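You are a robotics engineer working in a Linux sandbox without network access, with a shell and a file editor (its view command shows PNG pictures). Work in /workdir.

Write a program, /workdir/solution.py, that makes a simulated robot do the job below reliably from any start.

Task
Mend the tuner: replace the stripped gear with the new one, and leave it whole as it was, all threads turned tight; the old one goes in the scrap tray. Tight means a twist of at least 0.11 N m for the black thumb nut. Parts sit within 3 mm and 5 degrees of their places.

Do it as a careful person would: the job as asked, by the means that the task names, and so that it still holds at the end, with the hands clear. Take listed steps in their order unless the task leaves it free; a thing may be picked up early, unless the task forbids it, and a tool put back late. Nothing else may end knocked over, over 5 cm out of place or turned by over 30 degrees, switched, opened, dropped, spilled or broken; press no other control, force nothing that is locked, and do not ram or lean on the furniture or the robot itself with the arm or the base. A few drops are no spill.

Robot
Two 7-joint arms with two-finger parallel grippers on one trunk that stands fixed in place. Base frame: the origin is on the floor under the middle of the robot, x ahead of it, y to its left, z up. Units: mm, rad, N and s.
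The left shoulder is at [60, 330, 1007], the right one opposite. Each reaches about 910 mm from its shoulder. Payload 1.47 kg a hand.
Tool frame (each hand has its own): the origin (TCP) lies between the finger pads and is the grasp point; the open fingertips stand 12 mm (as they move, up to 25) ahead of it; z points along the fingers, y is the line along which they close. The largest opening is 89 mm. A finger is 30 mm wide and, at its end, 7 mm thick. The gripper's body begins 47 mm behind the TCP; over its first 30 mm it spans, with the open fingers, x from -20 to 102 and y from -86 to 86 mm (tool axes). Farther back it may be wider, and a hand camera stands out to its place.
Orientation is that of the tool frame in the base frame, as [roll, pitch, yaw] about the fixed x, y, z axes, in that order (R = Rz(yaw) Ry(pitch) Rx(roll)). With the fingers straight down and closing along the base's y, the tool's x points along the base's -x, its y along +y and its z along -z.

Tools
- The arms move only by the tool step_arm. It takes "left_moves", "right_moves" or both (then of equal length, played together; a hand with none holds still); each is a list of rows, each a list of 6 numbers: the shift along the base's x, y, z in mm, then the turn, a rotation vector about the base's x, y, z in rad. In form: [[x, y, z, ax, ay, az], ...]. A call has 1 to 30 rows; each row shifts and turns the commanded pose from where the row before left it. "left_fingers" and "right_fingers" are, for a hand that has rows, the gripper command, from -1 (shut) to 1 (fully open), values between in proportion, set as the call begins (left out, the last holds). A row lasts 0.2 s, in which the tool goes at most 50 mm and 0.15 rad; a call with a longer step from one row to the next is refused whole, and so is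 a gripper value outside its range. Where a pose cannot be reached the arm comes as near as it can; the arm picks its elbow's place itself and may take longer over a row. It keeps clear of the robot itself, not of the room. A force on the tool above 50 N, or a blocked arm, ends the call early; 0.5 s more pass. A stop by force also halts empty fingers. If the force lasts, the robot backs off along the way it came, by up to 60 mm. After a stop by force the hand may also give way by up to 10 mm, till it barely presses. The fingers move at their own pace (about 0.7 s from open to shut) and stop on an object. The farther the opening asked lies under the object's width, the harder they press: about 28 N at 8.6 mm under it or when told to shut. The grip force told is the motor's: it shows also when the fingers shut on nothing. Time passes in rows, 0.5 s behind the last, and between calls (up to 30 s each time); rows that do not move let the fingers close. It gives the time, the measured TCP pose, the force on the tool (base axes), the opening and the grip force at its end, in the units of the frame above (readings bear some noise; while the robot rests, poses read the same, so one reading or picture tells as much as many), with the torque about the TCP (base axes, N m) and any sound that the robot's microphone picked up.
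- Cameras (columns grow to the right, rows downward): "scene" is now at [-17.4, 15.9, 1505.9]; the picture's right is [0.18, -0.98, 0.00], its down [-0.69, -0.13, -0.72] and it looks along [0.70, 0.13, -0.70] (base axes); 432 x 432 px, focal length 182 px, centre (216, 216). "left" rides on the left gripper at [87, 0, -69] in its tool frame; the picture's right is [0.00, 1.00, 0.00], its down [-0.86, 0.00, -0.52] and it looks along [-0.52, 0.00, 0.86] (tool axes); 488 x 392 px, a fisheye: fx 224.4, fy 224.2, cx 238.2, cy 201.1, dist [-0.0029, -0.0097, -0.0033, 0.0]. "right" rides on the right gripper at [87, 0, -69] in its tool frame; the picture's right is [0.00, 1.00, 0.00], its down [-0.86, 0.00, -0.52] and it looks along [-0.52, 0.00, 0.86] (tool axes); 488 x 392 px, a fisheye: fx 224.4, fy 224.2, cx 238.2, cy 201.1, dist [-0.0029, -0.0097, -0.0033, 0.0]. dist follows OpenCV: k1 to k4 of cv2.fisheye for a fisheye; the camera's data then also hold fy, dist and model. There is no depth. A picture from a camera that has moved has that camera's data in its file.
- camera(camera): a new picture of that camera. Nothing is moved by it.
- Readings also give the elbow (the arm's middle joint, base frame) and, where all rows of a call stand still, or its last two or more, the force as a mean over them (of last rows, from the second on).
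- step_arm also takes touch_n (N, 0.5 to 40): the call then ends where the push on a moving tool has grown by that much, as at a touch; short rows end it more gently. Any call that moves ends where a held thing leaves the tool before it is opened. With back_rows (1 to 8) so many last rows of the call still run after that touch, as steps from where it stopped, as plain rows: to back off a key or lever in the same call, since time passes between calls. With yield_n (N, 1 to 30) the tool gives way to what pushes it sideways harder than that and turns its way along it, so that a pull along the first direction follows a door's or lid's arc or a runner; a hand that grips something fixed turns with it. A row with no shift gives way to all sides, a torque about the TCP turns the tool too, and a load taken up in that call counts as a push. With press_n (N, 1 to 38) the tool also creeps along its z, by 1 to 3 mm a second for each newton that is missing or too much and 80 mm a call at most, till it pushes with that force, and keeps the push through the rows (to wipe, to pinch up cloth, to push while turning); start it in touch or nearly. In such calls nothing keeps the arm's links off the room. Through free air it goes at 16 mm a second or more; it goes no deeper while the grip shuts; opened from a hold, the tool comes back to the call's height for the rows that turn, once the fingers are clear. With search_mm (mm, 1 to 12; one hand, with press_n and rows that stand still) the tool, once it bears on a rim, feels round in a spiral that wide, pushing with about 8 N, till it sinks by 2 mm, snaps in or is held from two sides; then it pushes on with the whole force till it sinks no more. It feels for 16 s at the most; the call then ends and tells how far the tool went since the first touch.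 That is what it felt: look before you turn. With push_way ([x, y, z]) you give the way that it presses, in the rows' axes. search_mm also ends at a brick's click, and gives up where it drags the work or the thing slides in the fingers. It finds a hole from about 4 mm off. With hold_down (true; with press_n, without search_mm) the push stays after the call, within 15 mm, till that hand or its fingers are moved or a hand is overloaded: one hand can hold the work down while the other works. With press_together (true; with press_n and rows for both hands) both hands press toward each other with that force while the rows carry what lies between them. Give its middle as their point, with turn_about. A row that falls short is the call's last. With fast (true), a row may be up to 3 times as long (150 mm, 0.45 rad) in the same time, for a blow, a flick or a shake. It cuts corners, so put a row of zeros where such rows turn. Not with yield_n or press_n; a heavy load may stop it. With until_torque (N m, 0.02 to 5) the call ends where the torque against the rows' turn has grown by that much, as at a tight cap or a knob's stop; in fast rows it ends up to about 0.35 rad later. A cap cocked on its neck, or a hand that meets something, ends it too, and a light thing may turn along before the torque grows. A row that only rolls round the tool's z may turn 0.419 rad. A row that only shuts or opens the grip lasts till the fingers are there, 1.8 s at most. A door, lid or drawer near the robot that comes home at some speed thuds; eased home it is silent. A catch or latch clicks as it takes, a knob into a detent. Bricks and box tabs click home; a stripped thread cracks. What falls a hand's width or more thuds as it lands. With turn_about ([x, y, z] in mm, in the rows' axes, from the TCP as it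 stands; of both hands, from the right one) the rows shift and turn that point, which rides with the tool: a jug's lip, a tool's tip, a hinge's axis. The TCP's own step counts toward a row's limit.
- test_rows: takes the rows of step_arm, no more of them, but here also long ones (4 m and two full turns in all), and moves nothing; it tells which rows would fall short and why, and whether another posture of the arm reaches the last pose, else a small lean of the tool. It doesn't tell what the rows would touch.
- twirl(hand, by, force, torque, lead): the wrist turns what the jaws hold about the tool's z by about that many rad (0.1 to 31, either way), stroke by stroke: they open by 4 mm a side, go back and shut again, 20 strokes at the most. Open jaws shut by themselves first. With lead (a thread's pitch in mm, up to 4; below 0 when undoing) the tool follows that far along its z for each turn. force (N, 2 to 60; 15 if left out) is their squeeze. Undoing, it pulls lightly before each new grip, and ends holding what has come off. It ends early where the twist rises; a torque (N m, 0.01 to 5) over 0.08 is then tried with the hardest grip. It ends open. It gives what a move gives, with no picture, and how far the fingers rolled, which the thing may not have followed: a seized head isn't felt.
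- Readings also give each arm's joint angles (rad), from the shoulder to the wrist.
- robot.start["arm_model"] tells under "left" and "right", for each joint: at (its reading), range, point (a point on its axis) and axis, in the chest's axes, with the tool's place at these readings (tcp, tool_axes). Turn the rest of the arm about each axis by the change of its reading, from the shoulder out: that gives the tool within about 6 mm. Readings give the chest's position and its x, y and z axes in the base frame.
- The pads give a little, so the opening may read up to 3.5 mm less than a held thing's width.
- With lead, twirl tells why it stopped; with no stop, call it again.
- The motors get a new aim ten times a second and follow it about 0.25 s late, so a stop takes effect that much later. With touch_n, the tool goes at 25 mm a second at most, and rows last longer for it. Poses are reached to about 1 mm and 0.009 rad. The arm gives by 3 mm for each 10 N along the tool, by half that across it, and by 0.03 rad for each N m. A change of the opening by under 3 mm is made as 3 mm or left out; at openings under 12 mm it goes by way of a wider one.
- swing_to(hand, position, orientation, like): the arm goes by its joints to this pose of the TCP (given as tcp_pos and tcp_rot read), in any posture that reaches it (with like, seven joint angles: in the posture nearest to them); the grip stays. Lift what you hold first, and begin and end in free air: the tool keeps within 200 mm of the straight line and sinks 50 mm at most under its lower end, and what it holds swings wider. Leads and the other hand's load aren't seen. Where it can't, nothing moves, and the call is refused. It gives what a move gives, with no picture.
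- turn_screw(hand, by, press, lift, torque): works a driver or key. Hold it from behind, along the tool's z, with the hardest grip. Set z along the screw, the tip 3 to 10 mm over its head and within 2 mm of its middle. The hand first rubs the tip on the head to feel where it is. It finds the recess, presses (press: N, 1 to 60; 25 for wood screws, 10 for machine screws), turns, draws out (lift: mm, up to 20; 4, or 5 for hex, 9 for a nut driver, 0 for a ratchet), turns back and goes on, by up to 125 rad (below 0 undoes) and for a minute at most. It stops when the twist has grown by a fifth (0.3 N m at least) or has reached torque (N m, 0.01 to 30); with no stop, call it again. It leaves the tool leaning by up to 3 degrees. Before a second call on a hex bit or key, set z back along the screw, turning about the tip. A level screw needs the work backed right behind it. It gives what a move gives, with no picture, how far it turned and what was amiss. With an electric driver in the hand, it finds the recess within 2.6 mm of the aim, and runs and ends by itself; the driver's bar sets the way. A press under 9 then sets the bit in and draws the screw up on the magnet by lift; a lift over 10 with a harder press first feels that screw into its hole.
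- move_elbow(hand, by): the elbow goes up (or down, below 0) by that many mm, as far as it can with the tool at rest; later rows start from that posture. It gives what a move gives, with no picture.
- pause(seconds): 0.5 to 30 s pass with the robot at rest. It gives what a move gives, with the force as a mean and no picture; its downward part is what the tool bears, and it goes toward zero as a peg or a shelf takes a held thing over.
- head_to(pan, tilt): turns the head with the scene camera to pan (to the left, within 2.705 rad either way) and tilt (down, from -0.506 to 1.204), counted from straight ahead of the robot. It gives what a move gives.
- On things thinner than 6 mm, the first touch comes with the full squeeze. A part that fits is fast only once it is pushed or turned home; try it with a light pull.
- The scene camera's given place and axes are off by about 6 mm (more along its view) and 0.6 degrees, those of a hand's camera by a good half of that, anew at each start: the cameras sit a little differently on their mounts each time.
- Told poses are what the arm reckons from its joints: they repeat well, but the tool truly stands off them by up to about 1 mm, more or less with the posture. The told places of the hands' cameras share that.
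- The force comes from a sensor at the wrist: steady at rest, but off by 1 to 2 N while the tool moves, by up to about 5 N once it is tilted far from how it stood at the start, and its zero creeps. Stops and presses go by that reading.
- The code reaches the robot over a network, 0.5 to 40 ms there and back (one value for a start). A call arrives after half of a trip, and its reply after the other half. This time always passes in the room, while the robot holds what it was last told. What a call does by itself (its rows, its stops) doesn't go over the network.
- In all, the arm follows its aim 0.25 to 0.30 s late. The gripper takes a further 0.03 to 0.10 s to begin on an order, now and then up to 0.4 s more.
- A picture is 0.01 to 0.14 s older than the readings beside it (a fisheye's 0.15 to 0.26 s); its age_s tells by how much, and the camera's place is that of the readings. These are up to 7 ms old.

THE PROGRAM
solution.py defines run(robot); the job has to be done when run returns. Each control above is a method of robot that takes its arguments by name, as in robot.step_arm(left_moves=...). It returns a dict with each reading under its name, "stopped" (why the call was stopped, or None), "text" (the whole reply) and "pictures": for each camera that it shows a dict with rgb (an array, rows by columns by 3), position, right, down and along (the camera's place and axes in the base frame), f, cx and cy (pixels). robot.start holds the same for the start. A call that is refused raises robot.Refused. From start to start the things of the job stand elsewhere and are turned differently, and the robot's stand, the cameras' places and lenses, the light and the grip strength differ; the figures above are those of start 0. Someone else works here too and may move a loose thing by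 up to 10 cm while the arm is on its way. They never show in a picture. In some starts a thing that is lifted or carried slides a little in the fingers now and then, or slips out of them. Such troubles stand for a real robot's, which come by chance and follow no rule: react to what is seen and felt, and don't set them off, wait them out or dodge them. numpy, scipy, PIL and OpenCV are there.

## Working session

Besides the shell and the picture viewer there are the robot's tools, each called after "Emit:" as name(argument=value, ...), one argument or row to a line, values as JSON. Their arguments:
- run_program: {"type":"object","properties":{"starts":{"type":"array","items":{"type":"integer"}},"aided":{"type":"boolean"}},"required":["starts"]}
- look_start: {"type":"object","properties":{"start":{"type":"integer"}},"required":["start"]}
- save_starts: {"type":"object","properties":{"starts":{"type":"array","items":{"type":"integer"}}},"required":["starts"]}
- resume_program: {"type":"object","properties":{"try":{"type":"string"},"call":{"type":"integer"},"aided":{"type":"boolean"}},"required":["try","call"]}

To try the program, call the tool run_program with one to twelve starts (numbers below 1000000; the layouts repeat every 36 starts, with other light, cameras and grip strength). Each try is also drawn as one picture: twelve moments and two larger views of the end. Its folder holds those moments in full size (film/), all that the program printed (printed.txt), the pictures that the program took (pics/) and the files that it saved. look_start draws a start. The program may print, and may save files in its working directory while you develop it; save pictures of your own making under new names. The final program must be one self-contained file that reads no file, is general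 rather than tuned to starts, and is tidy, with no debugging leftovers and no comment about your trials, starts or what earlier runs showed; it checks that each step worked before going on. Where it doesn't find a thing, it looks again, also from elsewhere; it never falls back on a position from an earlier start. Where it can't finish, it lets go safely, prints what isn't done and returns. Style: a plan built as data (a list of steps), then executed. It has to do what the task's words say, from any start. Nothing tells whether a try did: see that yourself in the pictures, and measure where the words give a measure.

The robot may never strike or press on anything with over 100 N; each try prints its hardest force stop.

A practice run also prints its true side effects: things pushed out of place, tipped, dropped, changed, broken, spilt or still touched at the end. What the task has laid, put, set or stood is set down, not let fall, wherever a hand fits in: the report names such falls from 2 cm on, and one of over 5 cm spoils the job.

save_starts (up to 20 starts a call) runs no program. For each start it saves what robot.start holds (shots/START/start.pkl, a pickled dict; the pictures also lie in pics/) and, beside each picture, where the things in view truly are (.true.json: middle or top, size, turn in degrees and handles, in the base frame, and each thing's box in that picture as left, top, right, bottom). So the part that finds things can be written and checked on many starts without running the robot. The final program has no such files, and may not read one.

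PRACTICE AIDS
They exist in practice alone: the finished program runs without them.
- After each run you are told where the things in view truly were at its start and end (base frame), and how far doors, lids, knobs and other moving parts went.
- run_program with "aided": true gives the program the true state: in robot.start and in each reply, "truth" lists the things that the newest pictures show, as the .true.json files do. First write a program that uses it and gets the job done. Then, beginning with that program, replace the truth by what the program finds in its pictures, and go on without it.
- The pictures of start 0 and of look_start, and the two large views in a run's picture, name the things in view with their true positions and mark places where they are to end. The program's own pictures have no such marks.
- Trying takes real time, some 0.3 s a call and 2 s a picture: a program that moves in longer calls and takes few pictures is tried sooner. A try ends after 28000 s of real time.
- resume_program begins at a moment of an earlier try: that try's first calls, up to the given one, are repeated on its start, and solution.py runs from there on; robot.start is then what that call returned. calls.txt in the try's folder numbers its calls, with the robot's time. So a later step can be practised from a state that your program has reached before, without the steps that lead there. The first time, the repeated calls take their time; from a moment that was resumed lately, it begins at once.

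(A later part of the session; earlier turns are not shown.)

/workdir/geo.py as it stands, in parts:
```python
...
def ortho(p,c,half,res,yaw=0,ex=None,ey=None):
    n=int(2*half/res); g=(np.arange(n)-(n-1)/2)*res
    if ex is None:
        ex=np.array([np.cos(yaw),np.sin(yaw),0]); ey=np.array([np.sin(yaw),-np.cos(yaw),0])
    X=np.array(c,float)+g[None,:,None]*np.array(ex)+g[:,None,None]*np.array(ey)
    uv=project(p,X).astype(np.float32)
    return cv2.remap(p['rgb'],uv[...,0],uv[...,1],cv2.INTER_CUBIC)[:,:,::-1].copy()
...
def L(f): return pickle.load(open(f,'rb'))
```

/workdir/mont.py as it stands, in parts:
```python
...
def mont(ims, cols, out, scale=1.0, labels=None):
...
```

```bash
cd /workdir && cut -c1-230 runs/015_start16/log.txt | head -120
```

```text
   0.0 #0 ==== find the tuner
   3.5 #3 v1 find_tuner/_look2 tcp [ 329.9  209.5 1170.3] yaw 0.05 open 88.9  {new: ([543, -271, 865], 20, 0), nut: ([601, -78, 914], -135, 0), old: ([601, -78, 905], -135, 0), tray: ([674, 52, 864], -123, None), tuner: ([577, -66
   3.5 #4 v2 find_tuner/_look2 tcp [ 329.7 -209.9 1169.7] yaw -0.05 open 88.9  
   3.5 find_bench_height -> 858.79
   3.5 find_tray -> ([692.46  50.31 858.79], 1.05)
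   3.5 part_guesses v1 new gear [550.     0.   858.79] -> ([ 553.   -279.    858.79], [446.5  286.5  858.79])
   3.5 part_guesses v2 new gear [550.     0.   858.79] -> ([ 544.   -276.    858.79])
   3.5 tuner_guesses -> ([592.5  -85.   858.79], [ 747.5  -205.    858.79], [855.   -95.   858.79], [ 830.   -177.5   858.79], [525.   -85.   858.79])
  12.9 #8 v3 look_down_at/_look2 tcp [ 521.5 -162.1 1069. ] yaw -2.71 open 88.9  
  14.4 #10 v4 look_down_at/_look2 tcp [ 488.1  -89.  1068.9] yaw -2.71 open 88.9  
  14.4 find_bench_height -> 866.52
  14.4 match_tuner -> ([600.89 -75.16 866.52], -2.38, 0.85)
  14.4 match_tuner -> ([600.01 -73.63 866.52], -2.36, 0.87)
  14.4 #10 ==== survey the bench
  18.3 #12 v5 survey_bench/_look2 tcp [ 601.   -73.6 1036.6] yaw -4.26 open 88.9  
  24.1 #14 v6 survey_bench/_look2 tcp [ 601.   -73.9 1036.3] yaw -1.16 open 88.9  
  26.6 #16 v7 survey_bench/_look2 tcp [601.2 -73.9 981.1] yaw -0.16 open 88.9  
  26.6 calibrate -> [ 1.75  2.82 -2.62 -0.22  0.53 -0.11  0.27]
  26.6 match_tuner -> ([600.07 -77.81 866.52], -2.37, 0.86)
  26.6 match_tuner -> ([599.89 -77.14 866.52], -2.36, 0.88)
  26.6 shift_bench  -3.69 -> None
  34.3 #18 v8 measure_tuner/_look2 tcp [ 545.1 -132.9  950.4] yaw -2.36 open 88.9  
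  34.3 match_plate -> ([600.18 -78.8  862.84], -2.36, 0.29)
  34.3 find_tray -> ([671.11  47.52 862.84], 1.00)
  34.3 part_guesses v3 new gear [600.18 -78.8  867.84] -> ([ 543.18 -267.8   867.84])
  34.3 part_guesses v4 new gear [600.18 -78.8  867.84] -> ([ 541.68 -266.3   867.84])
  34.3 part_guesses v5 new gear [600.18 -78.8  867.84] -> ([ 543.18 -267.8   867.84])
  34.3 part_guesses v6 new gear [600.18 -78.8  867.84] -> ()
  34.3 part_guesses v7 new gear [600.18 -78.8  867.84] -> ([ 541.68 -264.8   867.84])
  34.3 #18 ==== feel the tuner's height
  39.8 #20 STOP stopped in row 17 (right hand): the force on the tool changed by as much as was asked; the commanded pose now  ([601.7, -78.2, 942.1], [0.3, 0.2, 0.6], [-0.05, 0.05, 0.0])
  43.3 #22 STOP stopped in row 9 (right hand): the force on the tool changed by as much as was asked; the commanded pose now l ([601.6, -78.2, 942.1], [0.1, 0.0, 0.3], [-0.01, 0.02, -0.01])
  43.3 shift_bench  -1.64 -> None
  44.4 #23 ==== calibrate the hand's camera
  44.4 free_spot  66 -> ([ 664.18 -164.8   861.2 ], 66.48)
  50.4 #25 v9 calibrate_closely/_look2 tcp [ 663.9 -166.   949.3] yaw -5.48 open 88.9  
  55.7 #29 v10 calibrate_closely/_look2 tcp [ 664.2 -165.4  888.8] yaw -5.48 open 88.9  
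  58.4 #32 v11 calibrate_closely/_look2 tcp [ 664.3 -165.3  888.9] yaw -3.75 open 88.9  
  61.1 #35 v12 calibrate_closely/_look2 tcp [ 664.1 -165.3  888.9] yaw -2.02 open 88.9  
  63.8 #38 v13 calibrate_closely/_look2 tcp [ 664.1 -165.4  889.1] yaw -0.28 open 88.9  
  65.8 calibrate -> [ 1.83  0.91 -0.14 -0.25  0.48 -0.03  0.15]
  65.8 #39 ==== take the thumb nut off
  77.7 #41 v14 measure_tuner/_look2 tcp [ 543.7 -134.1  949.3] yaw -2.36 open 88.9  
  77.7 match_plate -> ([600.5  -78.22 861.2 ], -2.36, 0.34)
 154.6 turn_nut  39.20 0.40 -> True
 155.8 #83 v15 nut_lifts_free/_look2 tcp [601.1 -77.9 944.4] yaw -2.36 open 17.9  {nut: ([601, -78, 919], -50, 0), old: ([601, -78, 905], -134, 0), tuner: ([577, -67, 893], -134, 0)}
 155.8 match_plate -> ([601.57 -77.26 861.2 ], -2.36, 0.24)
 157.4 #85 v16 nut_lifts_free/_look2 tcp [601.1 -77.7 947.5] yaw -2.36 open 17.9  {nut: ([601, -78, 922], -50, 0)}
 157.4 match_plate -> ([601.56 -77.25 861.2 ], -2.35, 0.24)
 158.8 #87 v17 nut_lifts_free/_look2 tcp [601.  -77.9 950.5] yaw -2.36 open 17.9  {nut: ([601, -78, 925], -50, 0)}
 158.8 match_plate -> ([601.52 -77.39 861.2 ], -2.35, 0.25)
 158.8 nut_lifts_free  -> True
 158.8 #87 ==== lay the thumb nut aside
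 158.8 free_spot  38.00 -> ([ 654.5  -134.22  861.2 ], 38.21)
 166.5 #91 STOP stopped in row 11 (right hand): the force on the tool changed by as much as was asked; the commanded pose now  ([654.3, -133.9, 889.4], [0.1, 0.2, 0.3], [-0.04, -0.02, 0.0])
 170.9 #95 v18 look_down_at/_look2 tcp [ 574.5 -202.   948.5] yaw -2.82 open 88.9  {nut: ([654, -135, 864], -58, 0)}
 172.3 #97 v19 look_down_at/_look2 tcp [ 549.7 -126.   949.2] yaw -2.82 open 88.9  
 172.3 part_guesses v19 thumb nut [ 654.29 -133.86  865.2 ] -> ([ 652.79 -135.36  865.2 ], [573.29 -88.86 865.2 ], [ 361.79 -126.36  865.2 ], [ 634.79 -357.36  865.2 ], [381.29 157.14 865.2 ])
 172.3 fit_flat (v19, v18) thumb nut [ 652.79 -135.36  865.2 ] -> Pose[[ 653.52 -135.07  865.2 ] yaw 0.8 tilt 0.00 fit 0.86]
 172.3 find_part (v19, v18) thumb nut [ 652.79 -135.36  865.2 ] -> Pose[[ 653.52 -135.07  865.2 ] yaw 0.8 tilt 0.00 fit 0.86]
 172.3 #97 ==== put the stripped gear in the scrap tray
 174.2 #99 v20 measure_tuner/_look2 tcp [ 544.7 -134.1  949.4] yaw -2.36 open 88.9  
 174.2 match_plate -> ([600.73 -78.7  861.2 ], -2.35, 0.33)
 177.0 #102 v21 take/_look2 tcp [603.6 -75.5 949.5] yaw -2.35 open 41.7  
 177.0 fit_flat (v21) stripped gear [600.73 -78.7  906.2 ] -> Pose[[601.61 -77.87 906.2 ] yaw 8.1 tilt 0.00 fit 0.52]
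 182.7 #107 v22 look_down_at/_look2 tcp [588.1  -3.6 970.8] yaw -2.59 open 27.7 HELD [-5.32  0.74 21.79] tilt 1 twist 0.2 {old: ([584, -7, 949], -148, 1)}
 182.7 find_tray -> ([673.94  51.26 862.84], 1.00)
 184.3 #109 v23 scrap_old_gear/_look2 tcp [674.2  51.6 953. ] yaw -2.59 open 27.7 HELD [-6.22  0.8  21.18] tilt 12 twist 0.2 {old: ([673, 50, 931], -148, 12)}
 184.3 find_tray -> None
 185.9 #111 v24 look_down_at/_look2 tcp [591.4  -0.1 971.7] yaw -2.59 open 27.7 HELD [-5.27  0.18 21.7 ] tilt 0 twist 0.2 {old: ([587, -3, 950], -148, 0)}
 185.9 find_tray -> ([674.08  51.81 862.84], 1.00)
 187.5 #113 v25 scrap_old_gear/_look2 tcp [674.8  51.8 953.3] yaw -2.59 open 27.7 HELD [-5.53  0.22 21.63] tilt 12 twist 0.2 {old: ([674, 51, 931], -148, 12)}
 187.5 find_tray -> None
 189.1 #115 v26 look_down_at/_look2 tcp [592.    1.  971.3] yaw -2.59 open 27.7 HELD [-5.83 -0.09 21.3 ] tilt 1 twist 0.2 {old: ([587, -2, 950], -148, 1)}
 189.1 find_tray -> ([673.72  51.67 862.84], 1.00)
 190.7 #117 v27 scrap_old_gear/_look2 tcp [673.9  52.  952.9] yaw -2.59 open 27.7 HELD [-5.64  0.41 21.2 ] tilt 12 twist 0.2 {old: ([673, 51, 931], -148, 12)}
 190.7 find_tray -> None
 192.3 #119 v28 look_down_at/_look2 tcp [591.    1.3 971.7] yaw -2.59 open 27.7 HELD [-5.95  0.25 21.71] tilt 0 twist 0.2 {old: ([586, -2, 950], -148, 0)}
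 192.3 find_tray -> ([674.02  51.91 862.84], 1.00)
 200.1 #123 STOP stopped in row 12 (right hand): the force on the tool changed by as much as was asked; the commanded pose now  ([674.4, 52.2, 893.7], [0.6, 0.2, 0.4], [-0.04, 0.08, 0.0])
 204.3 #127 v29 look_down_at/_look2 tcp [570.1  35.  948.7] yaw -2.59 open 88.9  {old: ([674, 51, 869], -148, 0)}
 205.9 #129 v30 look_down_at/_look2 tcp [612.7 -33.4 949.3] yaw -2.59 open 88.9  
 205.9 part_guesses v30 stripped gear [674.15  51.96 866.2 ] -> ([ 741.65 -153.54  866.2 ], [672.65  53.46 866.2 ], [542.15 -81.54 866.2 ], [614.15 -29.04 866.2 ], [648.65 -62.04 866.2 ])
 205.9 fit_flat (v30, v29) stripped gear [672.65  53.46 866.2 ] -> Pose[[673.78  51.67 866.2 ] yaw 12.8 tilt 0.00 fit 0.60]
 205.9 find_part (v30, v29) stripped gear [672.65  53.46 866.2 ] -> Pose[[673.78  51.67 866.2 ] yaw 30.8 tilt 0.00 fit 0.60]
 205.9 find_tray -> ([674.09  51.87 862.84], 1.00)
 205.9 #129 ==== seat the new gear
 209.3 #131 v31 look_down_at/_look2 tcp [ 442.1 -240.3  949. ] yaw -3.01 open 88.9  
 210.8 #133 v32 look_down_at/_look2 tcp [ 451.7 -319.9  948.6] yaw -3.01 open 88.9  
 210.8 part_guesses v32 new gear [ 543.18 -267.8   866.2 ] -> ()
 210.8 #134 v33 places/_look2 tcp [ 451.7 -319.9  948.6] yaw -3.01 open 88.9  
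 210.8 part_guesses v33 new gear [ 543.18 -267.8   866.2 ] -> ()
 212.5 #136 v34 look_down_at/_look2 tcp [ 447.3 -279.7 1051. ] yaw -3.01 open 88.9  
 212.5 part_guesses v34 new gear [ 543.18 -267.8   866.2 ] -> ()
 215.9 #138 v35 look_down_at/_look2 tcp [ 447.2 -280.  1051. ] yaw -1.51 open 88.9  
 215.9 part_guesses v35 new gear [ 543.18 -267.8   866.2 ] -> ([ 541.68 -270.8   866.2 ])
 221.7 #140 v36 look_down_at/_look2 tcp [ 447.4 -280.1 1051.2] yaw -4.51 open 88.9  
 221.7 part_guesses v36 new gear [ 543.18 -267.8   866.2 ] -> ()
 225.5 #142 v37 look_down_at/_look2 tcp [ 512.7 -119.5 1051. ] yaw -2.71 open 88.9  
 225.5 part_guesses v37 new gear [ 543.18 -267.8   866.2 ] -> ([ 541.68 -269.3   866.2 ])
 228.9 #144 v38 look_down_at/_look2 tcp [ 512.7 -119.4 1051. ] yaw -1.21 open 88.9  
 228.9 part_guesses v38 new gear [ 543.18 -267.8   866.2 ] -> ([ 541.68 -269.3   866.2 ])
 234.7 #146 v39 look_down_at/_look2 tcp [ 513.  -119.  1051.1] yaw -4.21 open 88.9  
 234.7 part_guesses v39 new gear [ 543.18 -267.8   866.2 ] -> ([ 541.68 -269.3   866.2 ])
 237.9 #148 v40 look_down_at/_look2 tcp [ 418.7 -203.7 1011.8] yaw -2.80 open 88.9  
 237.9 part_guesses v40 new gear [ 543.18 -267.8   866.2 ] -> ([ 541.68 -270.8   866.2 ])
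 239.9 #150 v41 look_down_at/_look2 tcp [ 599.3 -193.1 1011.7] yaw -2.89 open 88.9  
 239.9 part_guesses v41 new gear [ 543.18 -267.8   866.2 ] -> ([ 543.18 -269.3   866.2 ])
 241.9 #152 v42 look_down_at/_look2 tcp [ 605.9  -32.2 1011.7] yaw -2.64 open 88.9  
 241.9 part_guesses v42 new gear [ 543.18 -267.8   866.2 ] -> ()
 243.9 #154 v43 look_down_at/_look2 tcp [ 430.4  -47.5 1011. ] yaw -2.49 open 88.9  
 243.9 part_guesses v43 new gear [ 543.18 -267.8   866.2 ] -> ([ 541.68 -267.8   866.2 ])
 243.9 TROUBLE the new gear is nowhere to be seen @ fit_new_gear/fetch/pick_up/find
 243.9 #154 ==== get the hand clear
 244.7 #155 ==== seat the new gear
 246.8 #157 v44 look_down_at/_look2 tcp [ 442.6 -240.3  949.2] yaw -3.01 open 88.9  
 248.4 #159 v45 look_down_at/_look2 tcp [ 452.2 -319.8  949.7] yaw -3.01 open 88.9  
 248.4 part_guesses v45 new gear [ 543.18 -267.8   866.2 ] -> ()
 248.4 #160 v46 places/_look2 tcp [ 452.2 -319.8  949.7] yaw -3.01 open 88.9  
 248.4 part_guesses v46 new gear [ 543.18 -267.8   866.2 ] -> ()
```

```bash
cd /workdir && python - <<'E'
from geo import *; from mont import mont
import cv2
ims=[];
for n in (31,32,34,35):
    d=L(f'runs/015_start16/v{n:03d}.pkl'); ims.append(d['pic']['rgb'][:,:,::-1].copy())
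for n in (31,32,34,35):
    d=L(f'runs/015_start16/v{n:03d}.pkl'); ims.append(ortho(d['pic'],[543,-271,870],40,0.21))
mont(ims,4,'v/a.png',0.9)
E
```

```text
(no output)
```

View /workdir/v/a.png

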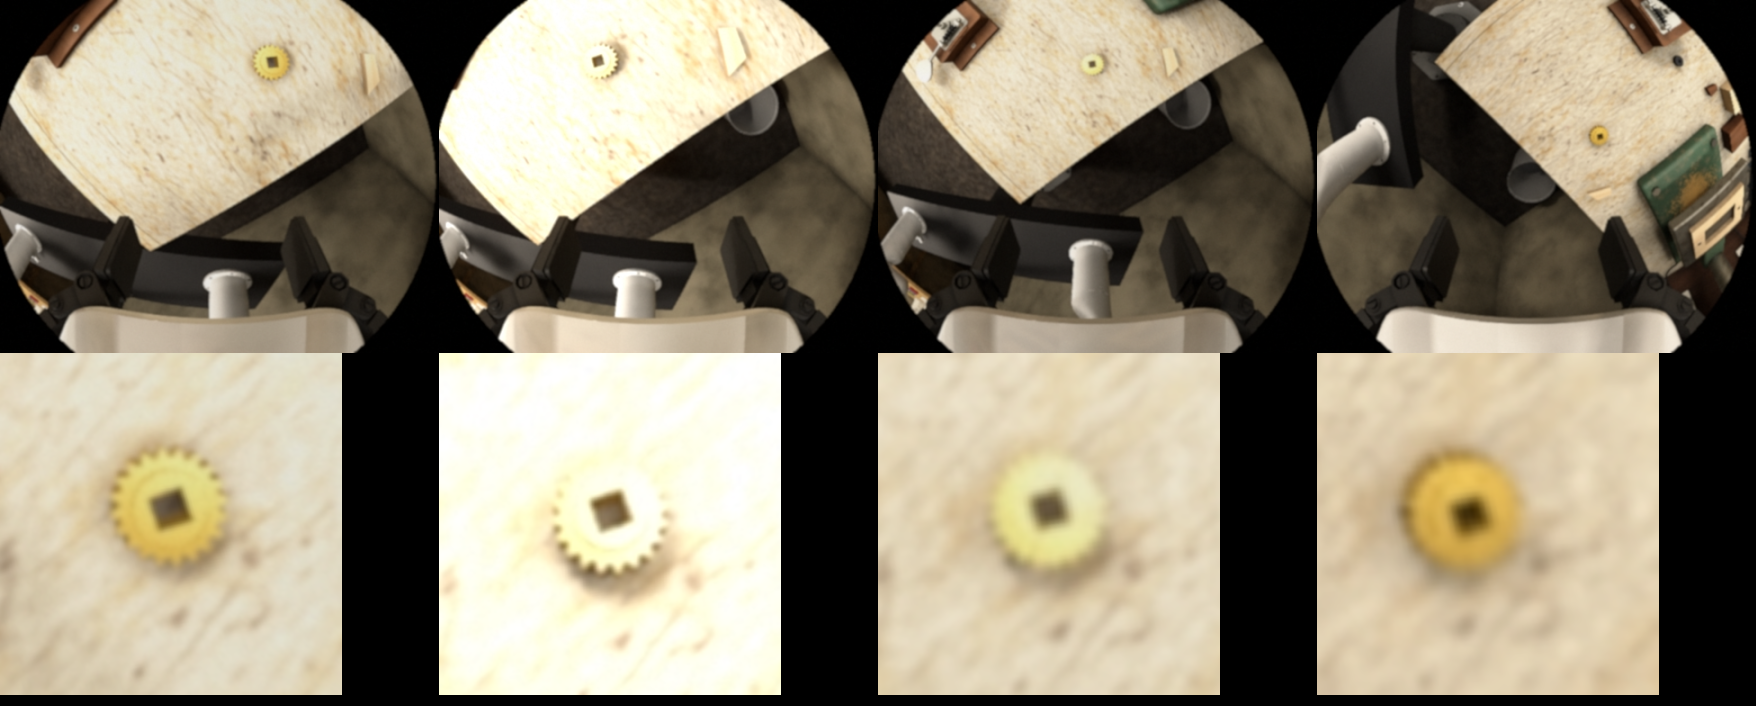

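```bash
cd /workdir && grep -n -A14 "==== take the thumb nut off" runs/015_start3/log.txt | cut -c1-260; sed -n 38,90p runs/015_start3/calls.txt | cut -c1-200 | tail -22; cat runs/015_start3/printed.txt | tail -12 | cut -c1-400
```

```text
42:  71.1 #41 ==== take the thumb nut off
43-  81.1 #43 v14 measure_tuner/_look2 tcp [507.1  40.2 949.3] yaw 3.93 open 89.0  
44-  81.1 match_plate -> ([565.26  98.15 861.6 ], -2.36, 0.37)
45- 157.9 turn_nut  39.20 0.40 -> True
46- 159.0 #85 v15 nut_lifts_free/_look2 tcp [565.6  98.7 944.8] yaw 3.93 open 17.9  {nut: ([566, 99, 919], 102, 0), old: ([566, 99, 905], -133, 0), tuner: ([541, 110, 894], -134, 0)}
47- 159.0 match_plate -> ([565.49  99.04 861.6 ], -2.34, 0.25)
48- 160.7 #87 v16 nut_lifts_free/_look2 tcp [565.6  98.1 947.7] yaw 3.93 open 17.9  {nut: ([566, 98, 921], 102, 1), old: ([566, 99, 908], -134, 1), tuner: ([541, 110, 896], -134, 1)}
49- 160.7 match_plate -> ([564.59  97.9  861.6 ], -2.35, 0.27)
50- 162.1 #89 v17 nut_lifts_free/_look2 tcp [565.4  98.1 950.6] yaw 3.93 open 17.9  {nut: ([565, 98, 924], 102, 1), old: ([566, 99, 911], -134, 1), tuner: ([541, 110, 899], -134, 1)}
51- 162.1 match_plate -> ([563.11  96.98 861.6 ], -2.35, 0.24)
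52- 162.1 nut_lifts_free  -> True
53- 162.1 #89 ==== lay the thumb nut aside
54- 162.1 free_spot  38.00 -> ([619.26  42.15 861.6 ], 38.21)
55- 163.3 #90 STOP stopped in row 3 (left hand): the held thing left the tool; the commanded pose is now the measured one ([617.8, 44.0, 951.0], [0.0, -0.2, 0.2], [0.03, 0.0, -0.01])
56- 163.3 TROUBLE the part slipped out of the fingers @ park_nut/lay_on_bench/set_down/travel/go/move/<genexpr>/step
69 130.2 s step_arm
70 133.7 s step_arm
71 134.9 s step_arm
72 135.8 s step_arm
73 139.2 s step_arm
74 140.1 s step_arm
75 143.4 s step_arm
76 144.6 s step_arm
77 145.5 s step_arm
78 148.9 s step_arm
79 149.8 s step_arm
80 153.3 s step_arm
81 154.4 s step_arm
82 155.4 s step_arm
83 157.9 s step_arm
84 159.0 s step_arm
85 159.1 s camera
86 160.7 s step_arm
87 160.7 s camera
88 162.1 s step_arm
89 162.1 s camera
90 163.3 s step_arm
lay the thumb nut aside: the part slipped out of the fingers
lay the thumb nut aside: the thumb nut is nowhere to be seen
lay the thumb nut aside: the thumb nut is nowhere to be seen
lay the thumb nut aside: the thumb nut is nowhere to be seen
lay the thumb nut aside: the thumb nut has moved
Not done: lay the thumb nut aside; put the stripped gear in the scrap tray; seat the new gear; screw the thumb nut on tight; take the hands away
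t=445 real=403
```

```bash
cd /workdir && sed -n 2p runs/015_start3/log.txt | cut -c1-420; sed -n 42,56p runs/015_start3/calls.txt; sed -n 40,50p runs/015_start16/calls.txt; ls runs/014_start3 | head; cat runs/014_start3/printed.txt | cut -c1-220 | head -70
```

```text
   3.5 #3 v1 find_tuner/_look2 tcp [ 330.4  209.5 1170.3] yaw 0.05 open 89.0  {new: ([474, -31, 865], 83, 0), nut: ([566, 99, 914], -135, 0), old: ([566, 99, 905], -135, 0), tray: ([684, 192, 864], -129, None), tuner: ([541, 111, 893], -135, 0)}
42 81.1 s step_arm
43 81.1 s camera
44 82.8 s step_arm
45 84.7 s step_arm
46 86.4 s step_arm
47 87.4 s step_arm
48 90.1 s step_arm
49 91.1 s step_arm
50 94.4 s step_arm
51 95.5 s step_arm
52 96.5 s step_arm
53 99.8 s step_arm
54 100.8 s step_arm
55 104.1 s step_arm
56 105.3 s step_arm
40 77.7 s step_arm
41 77.7 s camera
42 79.4 s step_arm
43 81.3 s step_arm
44 83.0 s step_arm
45 84.0 s step_arm
46 87.1 s step_arm
47 88.1 s step_arm
48 91.6 s step_arm
49 92.7 s step_arm
50 93.7 s step_arm
calls.txt
film
film.png
log.txt
pics
printed.txt
solution.py
.robot.camera(camera="scene")["pictures"]["scene"])]
             ~~~~~~~~~^^
  File "solution.py", line 1288, in _look2
    v = _look(s); _N[0] += 1; v.n = _N[0]; tr = {_SHORT[t["name"]]: t for t in s.reply.get("truth") or [] if t["name"] in _SHORT}; _TR.update(tr)
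  File "solution.py", line 641, in look
    self.reply = self.robot.camera(camera=self.name)
                 ~~~~~~~~~~~~~~~~~^^^^^^^^^^^^^^^^^^
  File "solution.py", line 1280, in call
    r = getattr(s._r, k)(**a); s.calls += 1; _T[0] = r["clock"]
                                                     ~^^^^^^^^^
KeyError: 'clock'

t=4 real=3
```

```bash
cd /workdir && cat > solution.py <<'E'
import numpy as np
def tr(r, h):
    r2 = r.camera(camera=h)
    return {t["name"][:7]: (t.get("centre"), t["yaw"], t.get("tilt")) for t in r2.get("truth") or [] if t["name"] in ("black thumb nut", "open gear tuner")}
def run(robot):
    h = "left"
    print(robot.start[h + "_opening"], robot.start[h + "_grasp_force"], robot.start[h+"_moment"], tr(robot, h))
    for k in range(14):
        r = robot.step_arm(left_moves=[[0, 0, 0.005, 0, 0, 0.04 if k < 8 else 0.2]] + [[0] * 6] * 2)
        print(k, r[h + "_tcp_rot"][2], r[h + "_moment"], r[h + "_ft_force"], r[h + "_opening"], r[h + "_grasp_force"], tr(robot, h))
E
```

```text
(no output)
```

Emit:
resume_program(
  try="runs/015_start3",
  call=47,
  aided=true,
)

```text
start 3: the program ran to its end; ended at 104 s after 29 calls; force stops 0; side effects: tn nut is still touched; picture: runs/016_start3/film.png
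truly, at the start (base frame, mm): new gear middle [474.0, -31.0, 865.0], turned 83.0 degrees; black thumb nut middle [566.0, 99.0, 914.0], turned -135.0 degrees; stripped gear middle [566.0, 99.0, 905.0], turned -135.0 degrees; scrap tray inside top [684.0, 192.0, 864.0], turned -129.0 degrees; drill feed lever middle [670.0, -232.0, 1306.0], turned to -0.0 degrees (shut 0.0, open 100.0); drill chuck middle [721.0, -170.0, 1137.0], turned to 0.0 degrees (shut 0.0, open 360.0); maple chip middle [530.0, -191.0, 864.0], turned -158.0 degrees; open gear tuner middle [541.0, 111.0, 893.0], turned -135.0 degrees
truly, at the end (base frame, mm): new gear middle [474.0, -31.0, 865.0], turned 83.0 degrees; black thumb nut middle [566.0, 99.0, 914.0], turned -133.0 degrees; stripped gear middle [566.0, 99.0, 905.0], turned -133.0 degrees; scrap tray inside top [684.0, 192.0, 864.0], turned -129.0 degrees; open gear tuner middle [541.0, 110.0, 894.0], turned -134.0 degrees; scrap tray middle [684.0, 192.0, 871.0], turned -129.0 degrees; walnut chip middle [707.0, 21.0, 865.0], turned -146.0 degrees; maple chip middle [767.0, 95.0, 865.0], turned -116.0 degrees; maple heel block middle [778.0, 42.0, 875.0], turned -135.0 degrees; walnut heel block middle [810.0, -32.0, 875.0], turned -135.0 degrees; maple chip middle [530.0, -191.0, 864.0], turned -158.0 degrees; mahogany brace middle [857.0, 83.0, 869.0], turned -135.0 degrees; maple brace middle [893.0, 126.0, 869.0], turned -135.0 degrees; beige wood middle [892.0, 48.0, 869.0], slid to 0.0 (shut 0.0, open 4.0); beige wood middle [928.0, 91.0, 869.0], slid to 0.0 (shut 0.0, open 4.0); drill chuck middle [721.0, -170.0, 1137.0], turned to 0.0 degrees (shut 0.0, open 360.0)
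truly, parts that move: drill feed lever turns from 0 (shut) to 100 (open) degrees: -0 at the start, -0 to -0 on the way, -0 at the end; drill chuck turns from 0 (shut) to 360 (open) degrees: 0 at the start, 0 to 0 on the way, 0 at the end; sander switch turns from -12 (shut) to 12 (open) degrees: -12 at the start, -12 to -12 on the way, -12 at the end; beige wood slides from 0 (shut) to 15 (open) mm: 0 at the start, 0 to 0 on the way, 0 at the end; beige wood slides from 0 (shut) to 4 (open) mm: 0 at the start, 0 to 0 on the way, 0 at the end
17.6 20.7 [0.01, 0.0, 0.01] {'black t': ([566.0, 99.0, 914.0], -135.0, 0), 'open ge': ([542.0, 111.0, 893.0], -135.0, 0)}
0 -1.978 [0.02, 0.02, -0.13] [-0.1, -0.5, 0.2] 17.6 20.8 {'black t': ([566.0, 99.0, 914.0], -133.0, 0), 'open ge': ([541.0, 110.0, 893.0], -133.0, 0)}
1 -1.937 [0.04, 0.0, -0.11] [0.0, 0.2, 0.3] 17.6 20.8 {'black t': ([566.0, 99.0, 914.0], -133.0, 0), 'open ge': ([541.0, 110.0, 893.0], -133.0, 0)}
2 -1.897 [0.01, -0.01, -0.1] [-0.1, -0.6, 0.1] 17.9 21.1 {'black t': ([566.0, 99.0, 914.0], -133.0, 0), 'open ge': ([541.0, 110.0, 893.0], -133.0, 0)}
3 -1.856 [0.02, 0.01, -0.11] [0.0, -0.3, 0.1] 17.9 20.7 {'black t': ([566.0, 99.0, 914.0], -133.0, 0), 'open ge': ([541.0, 110.0, 893.0], -133.0, 0)}
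4 -1.817 [0.0, 0.0, -0.1] [0.0, 0.0, 0.1] 17.9 21.4 {'black t': ([566.0, 99.0, 914.0], -133.0, 0), 'open ge': ([541.0, 110.0, 893.0], -133.0, 0)}
5 -1.777 [0.02, 0.01, -0.07] [0.1, -0.2, 0.1] 17.9 21.2 {'black t': ([566.0, 99.0, 914.0], -133.0, 0), 'open ge': ([541.0, 110.0, 893.0], -133.0, 0)}
6 -1.737 [0.03, -0.01, -0.06] [0.0, 0.0, 0.2] 17.9 20.6 {'black t': ([566.0, 99.0, 914.0], -133.0, 0), 'open ge': ([541.0, 110.0, 893.0], -134.0, 0)}
7 -1.695 [0.01, 0.01, -0.06] [0.0, 0.0, 0.1] 17.9 21.3 {'black t': ([566.0, 99.0, 914.0], -133.0, 0), 'open ge': ([541.0, 110.0, 893.0], -134.0, 0)}
8 -1.498 [0.02, -0.02, -0.11] [0.4, -0.7, 0.1] 17.6 20.8 {'black t': ([566.0, 99.0, 914.0], -133.0, 0), 'open ge': ([541.0, 110.0, 893.0], -133.0, 0)}
9 -1.297 [0.02, 0.03, -0.04] [0.2, 0.2, -0.1] 17.9 20.4 {'black t': ([566.0, 99.0, 914.0], -133.0, 0), 'open ge': ([541.0, 110.0, 893.0], -134.0, 0)}
10 -1.094 [0.03, 0.03, 0.01] [0.5, -0.2, 0.1] 17.6 20.9 {'black t': ([566.0, 99.0, 914.0], -133.0, 0), 'open ge': ([541.0, 110.0, 893.0], -134.0, 0)}
11 -0.894 [0.02, -0.02, -0.12] [2.8, 0.4, 0.0] 17.6 20.3 {'black t': ([566.0, 99.0, 914.0], -133.0, 0), 'open ge': ([541.0, 110.0, 894.0], -133.0, 0)}
12 -0.691 [0.06, -0.04, -0.04] [1.7, 1.3, 0.0] 17.9 21.2 {'black t': ([566.0, 99.0, 914.0], -133.0, 0), 'open ge': ([541.0, 110.0, 894.0], -134.0, 0)}
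13 -0.497 [0.04, -0.03, -0.05] [0.9, 0.5, 0.3] 17.6 21.1 {'black t': ([566.0, 99.0, 914.0], -133.0, 0), 'open ge': ([541.0, 110.0, 894.0], -134.0, 0)}
```

```bash
cd /workdir && grep -n "twirl" aided.py; grep -h -i "twirl\|rolled\|twist" runs/011_start*/printed.txt runs/01[23]*/printed.txt | cut -c1-330 | head -30
```

```text
84:        a.last=robot.twirl(hand=a.h,by=-12.6,force=20,lead=-0.8); a.sync(); a.say('twirl')
147:        a.last=robot.twirl(hand=a.h,by=12.6,force=20,lead=0.8,torque=0.15); a.sync(); a.say('twirl'); print(a.last['fingers rolled'])
twirl t 90.6 [565.1, -41.9, 938.0] [-3.135, 0.009, 0.799] F [-0.1, 0.1, 0.2] M [-0.02, -0.01, 0.0] open 27.6 0.2 stop 
twirl t 155.4 [565.2, -42.4, 940.6] [-3.131, 0.0, 0.827] F [-0.5, 0.1, 0.2] M [-0.02, -0.08, 0.01] open 27.6 0.0 stop 
twirl t 220.2 [565.5, -41.4, 945.0] [-3.136, 0.011, 0.857] F [0.0, 0.0, 0.0] M [0.0, -0.01, 0.0] open 27.6 0.0 stop 
twirl t 230.2 [565.3, -41.5, 946.8] [3.141, 0.008, -2.454] F [0.0, 0.1, -0.3] M [-0.02, -0.01, 0.01] open 17.2 27.6 stop it has come off its thread and is still held
twirl t 328.6 [565.4, -42.5, 935.3] [-3.14, 0.0, 0.969] F [0.0, -0.1, 0.0] M [0.01, -0.01, 0.01] open 26.7 0.0 stop the twist at the wrist rose to the torque asked for
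twirl t 92.2 [566.0, -112.1, 939.3] [-3.14, 0.005, 0.794] F [-0.2, -0.3, -0.1] M [0.03, -0.04, -0.01] open 27.7 0.0 stop 
twirl t 157.3 [565.6, -112.9, 940.9] [-3.14, -0.005, 0.826] F [-0.2, -0.2, -0.2] M [0.01, -0.02, -0.01] open 27.7 0.0 stop 
twirl t 194.9 [565.8, -112.8, 945.0] [-3.142, 0.002, -3.016] F [-0.3, -0.3, -1.6] M [0.04, -0.06, 0.0] open 17.3 26.0 stop it has come off its thread and is still held
twirl t 295.0 [566.0, -112.6, 943.2] [3.138, 0.0, 0.78] F [-0.2, -0.5, 0.2] M [0.07, -0.02, 0.01] open 0.0 20.3 stop the grip shut on nothing
twirl t 95.6 [600.5, -6.8, 940.7] [3.135, 0.002, 0.82] F [0.0, -0.2, 0.2] M [0.04, 0.01, -0.01] open 27.5 0.1 stop 
twirl t 161.3 [600.9, -6.7, 942.6] [-3.138, 0.011, 0.852] F [-0.1, 0.0, -0.1] M [0.02, -0.01, -0.01] open 27.5 0.0 stop 
twirl t 230.2 [601.0, -6.8, 947.9] [-3.138, 0.014, 0.885] F [-0.1, 0.0, -1.3] M [0.02, -0.02, -0.01] open 17.6 28.1 stop it has come off its thread and is still held
twirl t 332.6 [607.3, -8.4, 957.7] [3.138, 0.004, -0.436] F [0.2, -0.5, 0.2] M [0.05, 0.02, 0.0] open 0.0 22.4 stop the grip shut on nothing
twirl t 90.8 [530.4, -78.1, 938.2] [-3.134, 0.012, 0.791] F [-0.4, 0.1, -0.3] M [-0.01, -0.06, -0.01] open 27.5 0.1 stop 
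twirl t 157.0 [530.6, -77.4, 942.7] [3.133, 0.014, 0.831] F [-0.1, 0.3, 0.2] M [-0.05, -0.02, 0.0] open 27.5 0.0 stop 
twirl t 223.0 [530.8, -78.1, 944.0] [3.138, 0.007, 0.866] F [-0.2, 0.2, -0.1] M [-0.04, -0.04, 0.0] open 27.5 0.1 stop 
twirl t 232.8 [530.1, -78.0, 946.3] [-3.141, -0.002, -2.972] F [-0.1, 0.4, -0.5] M [-0.04, -0.02, 0.0] open 17.7 26.8 stop it has come off its thread and is still held
twirl t 360.9 [530.9, -78.5, 939.4] [3.135, -0.007, 0.749] F [-0.2, 0.6, -0.3] M [-0.08, -0.04, 0.0] open 27.5 0.0 stop 
twirl t 410.1 [531.1, -78.6, 938.7] [3.141, 0.012, 0.705] F [-0.5, 0.0, -0.4] M [-0.01, -0.08, 0.0] open 27.5 0.1 stop 
twirl t 466.7 [531.0, -78.5, 938.1] [3.142, 0.005, 0.668] F [-0.4, 0.2, -0.1] M [-0.03, -0.07, 0.0] open 27.5 0.0 stop the twist at the wrist rose to the torque asked for
twirl t 91.8 [494.3, -42.3, 938.7] [3.141, 0.009, 0.815] F [0.4, -0.2, 0.1] M [0.04, 0.07, 0.0] open 27.7 0.0 stop 
twirl t 157.6 [494.9, -41.8, 939.1] [-3.129, -0.009, 0.847] F [0.6, 0.0, 0.1] M [0.02, 0.09, 0.0] open 27.7 0.0 stop 
twirl t 222.7 [494.7, -42.5, 940.4] [3.14, 0.01, 0.878] F [0.4, 0.1, -0.1] M [-0.01, 0.07, 0.0] open 27.7 0.1 stop 
twirl t 232.3 [494.2, -42.2, 946.4] [3.136, 0.0, -2.963] F [0.1, -0.3, -0.3] M [0.05, 0.02, 0.0] open 17.1 24.7 stop it has come off its thread and is still held
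twirl t 360.9 [494.6, -42.8, 940.2] [-3.138, 0.01, 0.74] F [0.3, 0.0, 0.2] M [0.0, 0.04, 0.0] open 27.7 0.1 stop 
twirl t 409.8 [494.2, -41.7, 939.0] [3.138, -0.003, 0.705] F [0.8, -0.3, 0.1] M [0.04, 0.11, -0.01] open 27.7 0.0 stop 
twirl t 458.8 [495.7, -42.6, 937.0] [-3.126, 0.002, 0.66] F [0.7, -0.1, 0.1] M [0.01, 0.09, 0.0] open 27.7 0.1 stop 
twirl t 471.2 [494.4, -42.6, 936.9] [-3.138, 0.002, 0.461] F [0.8, -0.1, 0.1] M [0.02, 0.11, 0.0] open 27.7 0.0 stop the twist at the wrist rose to the torque asked for
twirl t 91.2 [635.7, -41.4, 939.0] [-3.136, 0.007, 0.798] F [-0.1, -0.1, 0.0] M [0.01, -0.01, -0.01] open 27.6 0.0 stop 
twirl t 157.2 [636.2, -42.4, 944.2] [3.138, 0.0, 0.829] F [-0.1, 0.2, -0.3] M [-0.03, 0.0, 0.0] open 27.6 0.0 stop 
```

```bash
cd /workdir && cat > solution.py <<'E'
import numpy as np
def tr(r, h):
    r2 = r.camera(camera=h)
    return {t["name"][:7]: (t.get("centre"), t["yaw"], t.get("tilt")) for t in r2.get("truth") or [] if t["name"] in ("black thumb nut", "open gear tuner")}
def run(robot):
    h = "left"
    def show(k, r):
        print(k, r["clock"], r[h + "_tcp_pos"], r[h + "_tcp_rot"][2], r[h + "_moment"], r[h + "_ft_force"], r[h + "_opening"], r[h + "_grasp_force"], r.get("fingers rolled"), r["stopped"], tr(robot, h))
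        print("   ", [l for l in r["text"].split("\n") if not l.startswith(("left", "right", "chest", "head", "clock", "stopped"))])
    show("undo", robot.twirl(hand=h, by=-1.0, force=60, lead=-0.8))
    show("undo", robot.twirl(hand=h, by=-1.0, force=20, lead=-0.8))
    show("do", robot.twirl(hand=h, by=4.0, force=20, lead=0.8, torque=0.12))
    show("do", robot.twirl(hand=h, by=2.0, force=20, lead=0.8, torque=0.16))
    show("do", robot.twirl(hand=h, by=2.0, force=20, lead=0.8, torque=0.2))
    show("do", robot.twirl(hand=h, by=2.0, force=20, lead=0.8, torque=0.25))
    show("do", robot.twirl(hand=h, by=2.0, force=20, lead=0.8, torque=0.3))
    show("do", robot.twirl(hand=h, by=2.0, force=20, lead=0.8, torque=0.4))
    show("do", robot.twirl(hand=h, by=2.0, force=60, lead=0.8, torque=0.6))
E
```

```text
(no output)
```

Emit:
resume_program(
  try="runs/015_start3",
  call=47,
  aided=true,
)

```text
start 3: the program ran to its end; ended at 236 s after 18 calls; force stops 0; side effects: none; picture: runs/017_start3/film.png
truly, at the start (base frame, mm): new gear middle [474.0, -31.0, 865.0], turned 83.0 degrees; black thumb nut middle [566.0, 99.0, 914.0], turned -135.0 degrees; stripped gear middle [566.0, 99.0, 905.0], turned -135.0 degrees; scrap tray inside top [684.0, 192.0, 864.0], turned -129.0 degrees; drill feed lever middle [670.0, -232.0, 1306.0], turned to -0.0 degrees (shut 0.0, open 100.0); drill chuck middle [721.0, -170.0, 1137.0], turned to 0.0 degrees (shut 0.0, open 360.0); maple chip middle [530.0, -191.0, 864.0], turned -158.0 degrees; open gear tuner middle [541.0, 111.0, 893.0], turned -135.0 degrees
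truly, at the end (base frame, mm): new gear middle [474.0, -31.0, 865.0], turned 83.0 degrees; black thumb nut middle [566.0, 99.0, 914.0], turned -137.0 degrees; stripped gear middle [566.0, 99.0, 905.0], turned -137.0 degrees; scrap tray inside top [684.0, 192.0, 864.0], turned -129.0 degrees; open gear tuner middle [542.0, 111.0, 893.0], turned -136.0 degrees; scrap tray middle [684.0, 192.0, 871.0], turned -129.0 degrees; walnut chip middle [707.0, 21.0, 865.0], turned -146.0 degrees; maple chip middle [767.0, 95.0, 865.0], turned -116.0 degrees; maple heel block middle [778.0, 42.0, 875.0], turned -135.0 degrees; walnut heel block middle [810.0, -32.0, 875.0], turned -135.0 degrees; maple chip middle [530.0, -191.0, 864.0], turned -158.0 degrees; mahogany brace middle [857.0, 83.0, 869.0], turned -135.0 degrees; maple brace middle [893.0, 126.0, 869.0], turned -135.0 degrees; beige wood middle [892.0, 48.0, 869.0], slid to 0.0 (shut 0.0, open 4.0); beige wood middle [928.0, 91.0, 869.0], slid to 0.0 (shut 0.0, open 4.0); drill chuck middle [721.0, -170.0, 1137.0], turned to 0.0 degrees (shut 0.0, open 360.0)
truly, parts that move: drill feed lever turns from 0 (shut) to 100 (open) degrees: -0 at the start, -0 to -0 on the way, -0 at the end; drill chuck turns from 0 (shut) to 360 (open) degrees: 0 at the start, 0 to 0 on the way, 0 at the end; beige wood slides from 0 (shut) to 15 (open) mm: 0 at the start, 0 to 0 on the way, 0 at the end; beige wood slides from 0 (shut) to 4 (open) mm: 0 at the start, 0 to 0 on the way, 0 at the end
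undo 100.4 [565.9, 98.8, 937.7] -1.527 [0.03, 0.06, 0.0] [0.3, -0.2, -0.1] 27.5 0.1 -0.995 None {'black t': ([566.0, 99.0, 914.0], -133.0, 0), 'open ge': ([541.0, 110.0, 893.0], -134.0, 0)}
    ['fingers rolled: -0.995', 'strokes: 2']
undo 113.5 [565.4, 98.6, 937.6] -0.543 [0.04, 0.03, -0.01] [0.2, -0.3, 0.2] 27.5 0.0 -0.995 None {'black t': ([566.0, 99.0, 914.0], -133.0, 0), 'open ge': ([541.0, 110.0, 893.0], -134.0, 0)}
    ['fingers rolled: -0.995', 'strokes: 2']
do 124.8 [565.5, 98.7, 937.6] -0.709 [0.05, -0.01, 0.0] [-0.1, -0.4, 0.4] 26.9 0.0 0.035 the twist at the wrist rose to the torque asked for {'black t': ([566.0, 99.0, 914.0], -133.0, 0), 'open ge': ([542.0, 110.0, 893.0], -134.0, 0)}
    ['fingers rolled: 0.035', 'strokes: 2']
do 138.6 [565.9, 98.5, 937.7] -1.665 [0.05, -0.01, 0.0] [-0.1, -0.4, 0.1] 27.5 0.0 0.663 the twist at the wrist rose to the torque asked for {'black t': ([566.0, 99.0, 914.0], -134.0, 0), 'open ge': ([542.0, 110.0, 893.0], -134.0, 0)}
    ['fingers rolled: 0.663', 'strokes: 2']
do 154.4 [566.5, 98.6, 937.4] -2.608 [0.04, -0.02, 0.0] [-0.1, -0.3, 0.2] 28.2 0.1 2.007 None {'black t': ([566.0, 99.0, 914.0], -136.0, 0), 'open ge': ([542.0, 111.0, 893.0], -136.0, 0)}
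    ['fingers rolled: 2.007', 'strokes: 3']
do 176.8 [565.9, 98.1, 937.1] -2.48 [0.05, 0.0, 0.01] [0.0, -0.3, 0.3] 27.2 0.1 2.007 None {'black t': ([566.0, 99.0, 914.0], -137.0, 0), 'open ge': ([542.0, 111.0, 893.0], -136.0, 0)}
    ['fingers rolled: 2.007', 'strokes: 3']
do 199.6 [565.7, 98.1, 937.1] -2.358 [0.03, 0.01, -0.01] [0.0, -0.2, 0.3] 28.2 0.1 2.007 None {'black t': ([566.0, 99.0, 914.0], -137.0, 0), 'open ge': ([542.0, 111.0, 893.0], -136.0, 0)}
    ['fingers rolled: 2.007', 'strokes: 3']
do 221.1 [566.4, 99.3, 937.0] -2.238 [0.03, -0.01, -0.01] [-0.1, -0.2, 0.3] 28.2 0.2 2.007 None {'black t': ([566.0, 99.0, 914.0], -137.0, 0), 'open ge': ([542.0, 111.0, 893.0], -136.0, 0)}
    ['fingers rolled: 2.007', 'strokes: 3']
do 236.3 [564.6, 98.5, 937.2] 3.108 [0.03, 0.01, -0.01] [0.0, -0.2, 0.1] 28.2 0.0 2.007 None {'black t': ([566.0, 99.0, 914.0], -137.0, 0), 'open ge': ([542.0, 111.0, 893.0], -136.0, 0)}
    ['fingers rolled: 2.007', 'strokes: 2']
```

```bash
cd /workdir && cat > solution.py <<'E'
import numpy as np
def tr(r, h):
    r2 = r.camera(camera=h)
    return [(t["yaw"]) for t in r2.get("truth") or [] if t["name"] in ("black thumb nut", "stripped gear")]
def run(robot):
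    h = "left"
    def sweep(n, d):
        out = []
        for k in range(n):
            r = robot.step_arm(left_moves=[[0, 0, 0, 0, 0, d]])
            out.append(f"{r[h + '_moment'][2]:.2f}/{r[h + '_opening']}")
        print("sweep", d, " ".join(out), tr(robot, h))
    sweep(40, 0.02)
    for k in range(3):
        r = robot.step_arm(left_moves=[[0, 0, 0, 0, 0, 0.41]] * 1); print("one", r[h + "_moment"], tr(robot, h))
    try:
        r = robot.step_arm(left_moves=[[0, 0, 0, 0, 0, 0.8]], fast=True); print("fast", r["clock"], r["stopped"], r[h + "_tcp_rot"], r[h + "_moment"], tr(robot, h))
    except robot.Refused as e:
        print(e)
        r = robot.step_arm(left_moves=[[0, 0, 0, 0, 0, 0.44]]*2, fast=True); print("fast", r["clock"], r["stopped"], r[h + "_tcp_rot"], r[h + "_moment"], tr(robot, h))
    sweep(8, -0.02)
E
```

```text
(no output)
```

Emit:
resume_program(
  try="runs/015_start3",
  call=47,
  aided=true,
)

```text
start 3: the program ran to its end; ended at 126 s after 59 calls; force stops 0; side effects: tn nut is still touched; picture: runs/018_start3/film.png
truly, at the start (base frame, mm): new gear middle [474.0, -31.0, 865.0], turned 83.0 degrees; black thumb nut middle [566.0, 99.0, 914.0], turned -135.0 degrees; stripped gear middle [566.0, 99.0, 905.0], turned -135.0 degrees; scrap tray inside top [684.0, 192.0, 864.0], turned -129.0 degrees; drill feed lever middle [670.0, -232.0, 1306.0], turned to -0.0 degrees (shut 0.0, open 100.0); drill chuck middle [721.0, -170.0, 1137.0], turned to 0.0 degrees (shut 0.0, open 360.0); maple chip middle [530.0, -191.0, 864.0], turned -158.0 degrees; open gear tuner middle [541.0, 111.0, 893.0], turned -135.0 degrees
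truly, at the end (base frame, mm): new gear middle [474.0, -31.0, 865.0], turned 83.0 degrees; black thumb nut middle [565.0, 99.0, 914.0], turned -34.0 degrees; stripped gear middle [565.0, 99.0, 905.0], turned -135.0 degrees; scrap tray inside top [684.0, 192.0, 864.0], turned -129.0 degrees; open gear tuner middle [541.0, 111.0, 894.0], turned -135.0 degrees; scrap tray middle [684.0, 192.0, 871.0], turned -129.0 degrees; walnut chip middle [707.0, 21.0, 865.0], turned -146.0 degrees; maple chip middle [767.0, 95.0, 865.0], turned -116.0 degrees; maple heel block middle [778.0, 42.0, 875.0], turned -135.0 degrees; walnut heel block middle [810.0, -32.0, 875.0], turned -135.0 degrees; maple chip middle [530.0, -191.0, 864.0], turned -158.0 degrees; mahogany brace middle [857.0, 83.0, 869.0], turned -135.0 degrees; maple brace middle [893.0, 126.0, 869.0], turned -135.0 degrees; beige wood middle [892.0, 48.0, 869.0], slid to 0.0 (shut 0.0, open 4.0); drill chuck middle [721.0, -170.0, 1137.0], turned to 0.0 degrees (shut 0.0, open 360.0); drill switch middle [682.0, -130.0, 1249.0], turned to -12.0 degrees (shut -12.0, open 12.0)
truly, parts that move: drill feed lever turns from 0 (shut) to 100 (open) degrees: -0 at the start, -0 to -0 on the way, -0 at the end; drill chuck turns from 0 (shut) to 360 (open) degrees: 0 at the start, 0 to 0 on the way, 0 at the end; beige wood slides from 0 (shut) to 15 (open) mm: 0 at the start, 0 to 0 on the way, 0 at the end; beige wood slides from 0 (shut) to 4 (open) mm: 0 at the start, 0 to 0 on the way, 0 at the end; drill switch turns from -12 (shut) to 12 (open) degrees: -12 at the start, -12 to -12 on the way, -12 at the end
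sweep 0.02 -0.01/17.6 -0.15/17.6 -0.14/17.6 -0.14/17.6 -0.14/17.9 -0.14/17.9 -0.13/17.9 -0.13/17.9 -0.12/17.9 -0.11/17.9 -0.09/17.9 -0.10/17.9 -0.08/17.9 -0.07/17.9 -0.08/17.9 -0.05/17.9 -0.05/17.9 -0.05/17.6 -0.04/17.6 -0.03/17.6 -0.05/17.6 -0.05/17.6 -0.08/17.6 -0.09/17.3 -0.10/17.3 -0.12/17.6 -0.12/17.6 -0.14/17.6 -0.15/17.6 -0.14/17.6 -0.16/17.6 -0.12/17.9 -0.12/17.9 -0.13/17.9 -0.13/17.9 -0.10/17.9 -0.11/17.9 -0.11/17.9 -0.11/17.9 -0.10/17.9 [-131.0, -133.0]
one [0.04, -0.02, -0.07] [-123.0, -133.0]
one [0.03, -0.1, -0.03] [-99.0, -133.0]
one [-0.01, -0.01, 0.0] [-76.0, -133.0]
row 1 steps farther than a row can; nothing moved
fast 120.3 None [3.138, 0.0, 0.899] [0.06, -0.04, -0.02] [-25.0, -135.0]
sweep -0.02 0.01/17.6 0.00/17.6 0.00/17.6 0.01/17.6 0.00/17.6 0.01/17.6 -0.01/17.6 0.01/17.6 [-34.0, -135.0]
```

```bash
cd /workdir && cat p1_vision.py p2_job.py p3_dev.py | diff - runs/015_start16/solution.py; grep -n "def nut_grip_place" -A3 runs/015_start16/solution.py; ls runs/015_start16/pics | head -5; sed -n 40,86p runs/015_start16/calls.txt | tr '\n' ';'
```

```text
935:    def nut_grip_place(self):
936-        return self.stud + (NUT_SEAT + 2 + FINGER_AHEAD + LEAD * np.clip(self.undone, 0, THREAD)) * UP
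937-
938-    def grip_nut(self, yaw):
000_left.json
000_left.png
000_right.json
000_right.png
000_scene.json
40 77.7 s step_arm;41 77.7 s camera;42 79.4 s step_arm;43 81.3 s step_arm;44 83.0 s step_arm;45 84.0 s step_arm;46 87.1 s step_arm;47 88.1 s step_arm;48 91.6 s step_arm;49 92.7 s step_arm;50 93.7 s step_arm;51 97.2 s step_arm;52 98.1 s step_arm;53 101.5 s step_arm;54 102.6 s step_arm;55 103.6 s step_arm;56 106.9 s step_arm;57 107.8 s step_arm;58 111.2 s step_arm;59 112.3 s step_arm;60 113.3 s step_arm;61 116.6 s step_arm;62 117.6 s step_arm;63 121.0 s step_arm;64 122.2 s step_arm;65 123.1 s step_arm;66 126.6 s step_arm;67 127.5 s step_arm;68 130.8 s step_arm;69 132.0 s step_arm;70 132.9 s step_arm;71 136.3 s step_arm;72 137.2 s step_arm;73 140.7 s step_arm;74 141.8 s step_arm;75 142.8 s step_arm;76 146.1 s step_arm;77 147.1 s step_arm;78 150.4 s step_arm;79 151.6 s step_arm;80 152.5 s step_arm;81 154.6 s step_arm;82 155.8 s step_arm;83 155.8 s camera;84 157.4 s step_arm;85 157.4 s camera;86 158.8 s step_arm;
```

```bash
cd /workdir && cat > solution.py <<'E'
import numpy as np
def run(robot):
    h = "right"
    def show(k, r):
        print(k, r[h + "_tcp_pos"], r[h + "_ft_force"], r[h + "_moment"][2], r[h + "_opening"], r["stopped"])
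    show("start", robot.start)
    Z=[0]*6
    show("roll", robot.step_arm(right_moves=[[0,0,0.167*0.39,0,0,0.39]]*11))
    for k in range(3):
        show("open", robot.step_arm(right_moves=[Z], right_fingers=2*27/89-1))
        show("back", robot.step_arm(right_moves=[[0,0,0,0,0,-0.37]]*14))
        show("touch", robot.step_arm(right_moves=[Z]*3, touch_n=6))
        show("shut", robot.step_arm(right_moves=[Z], right_fingers=-1))
        show("roll", robot.step_arm(right_moves=[[0,0,0.167*0.37,0,0,0.37]]*14))
E
```

```text
(no output)
```

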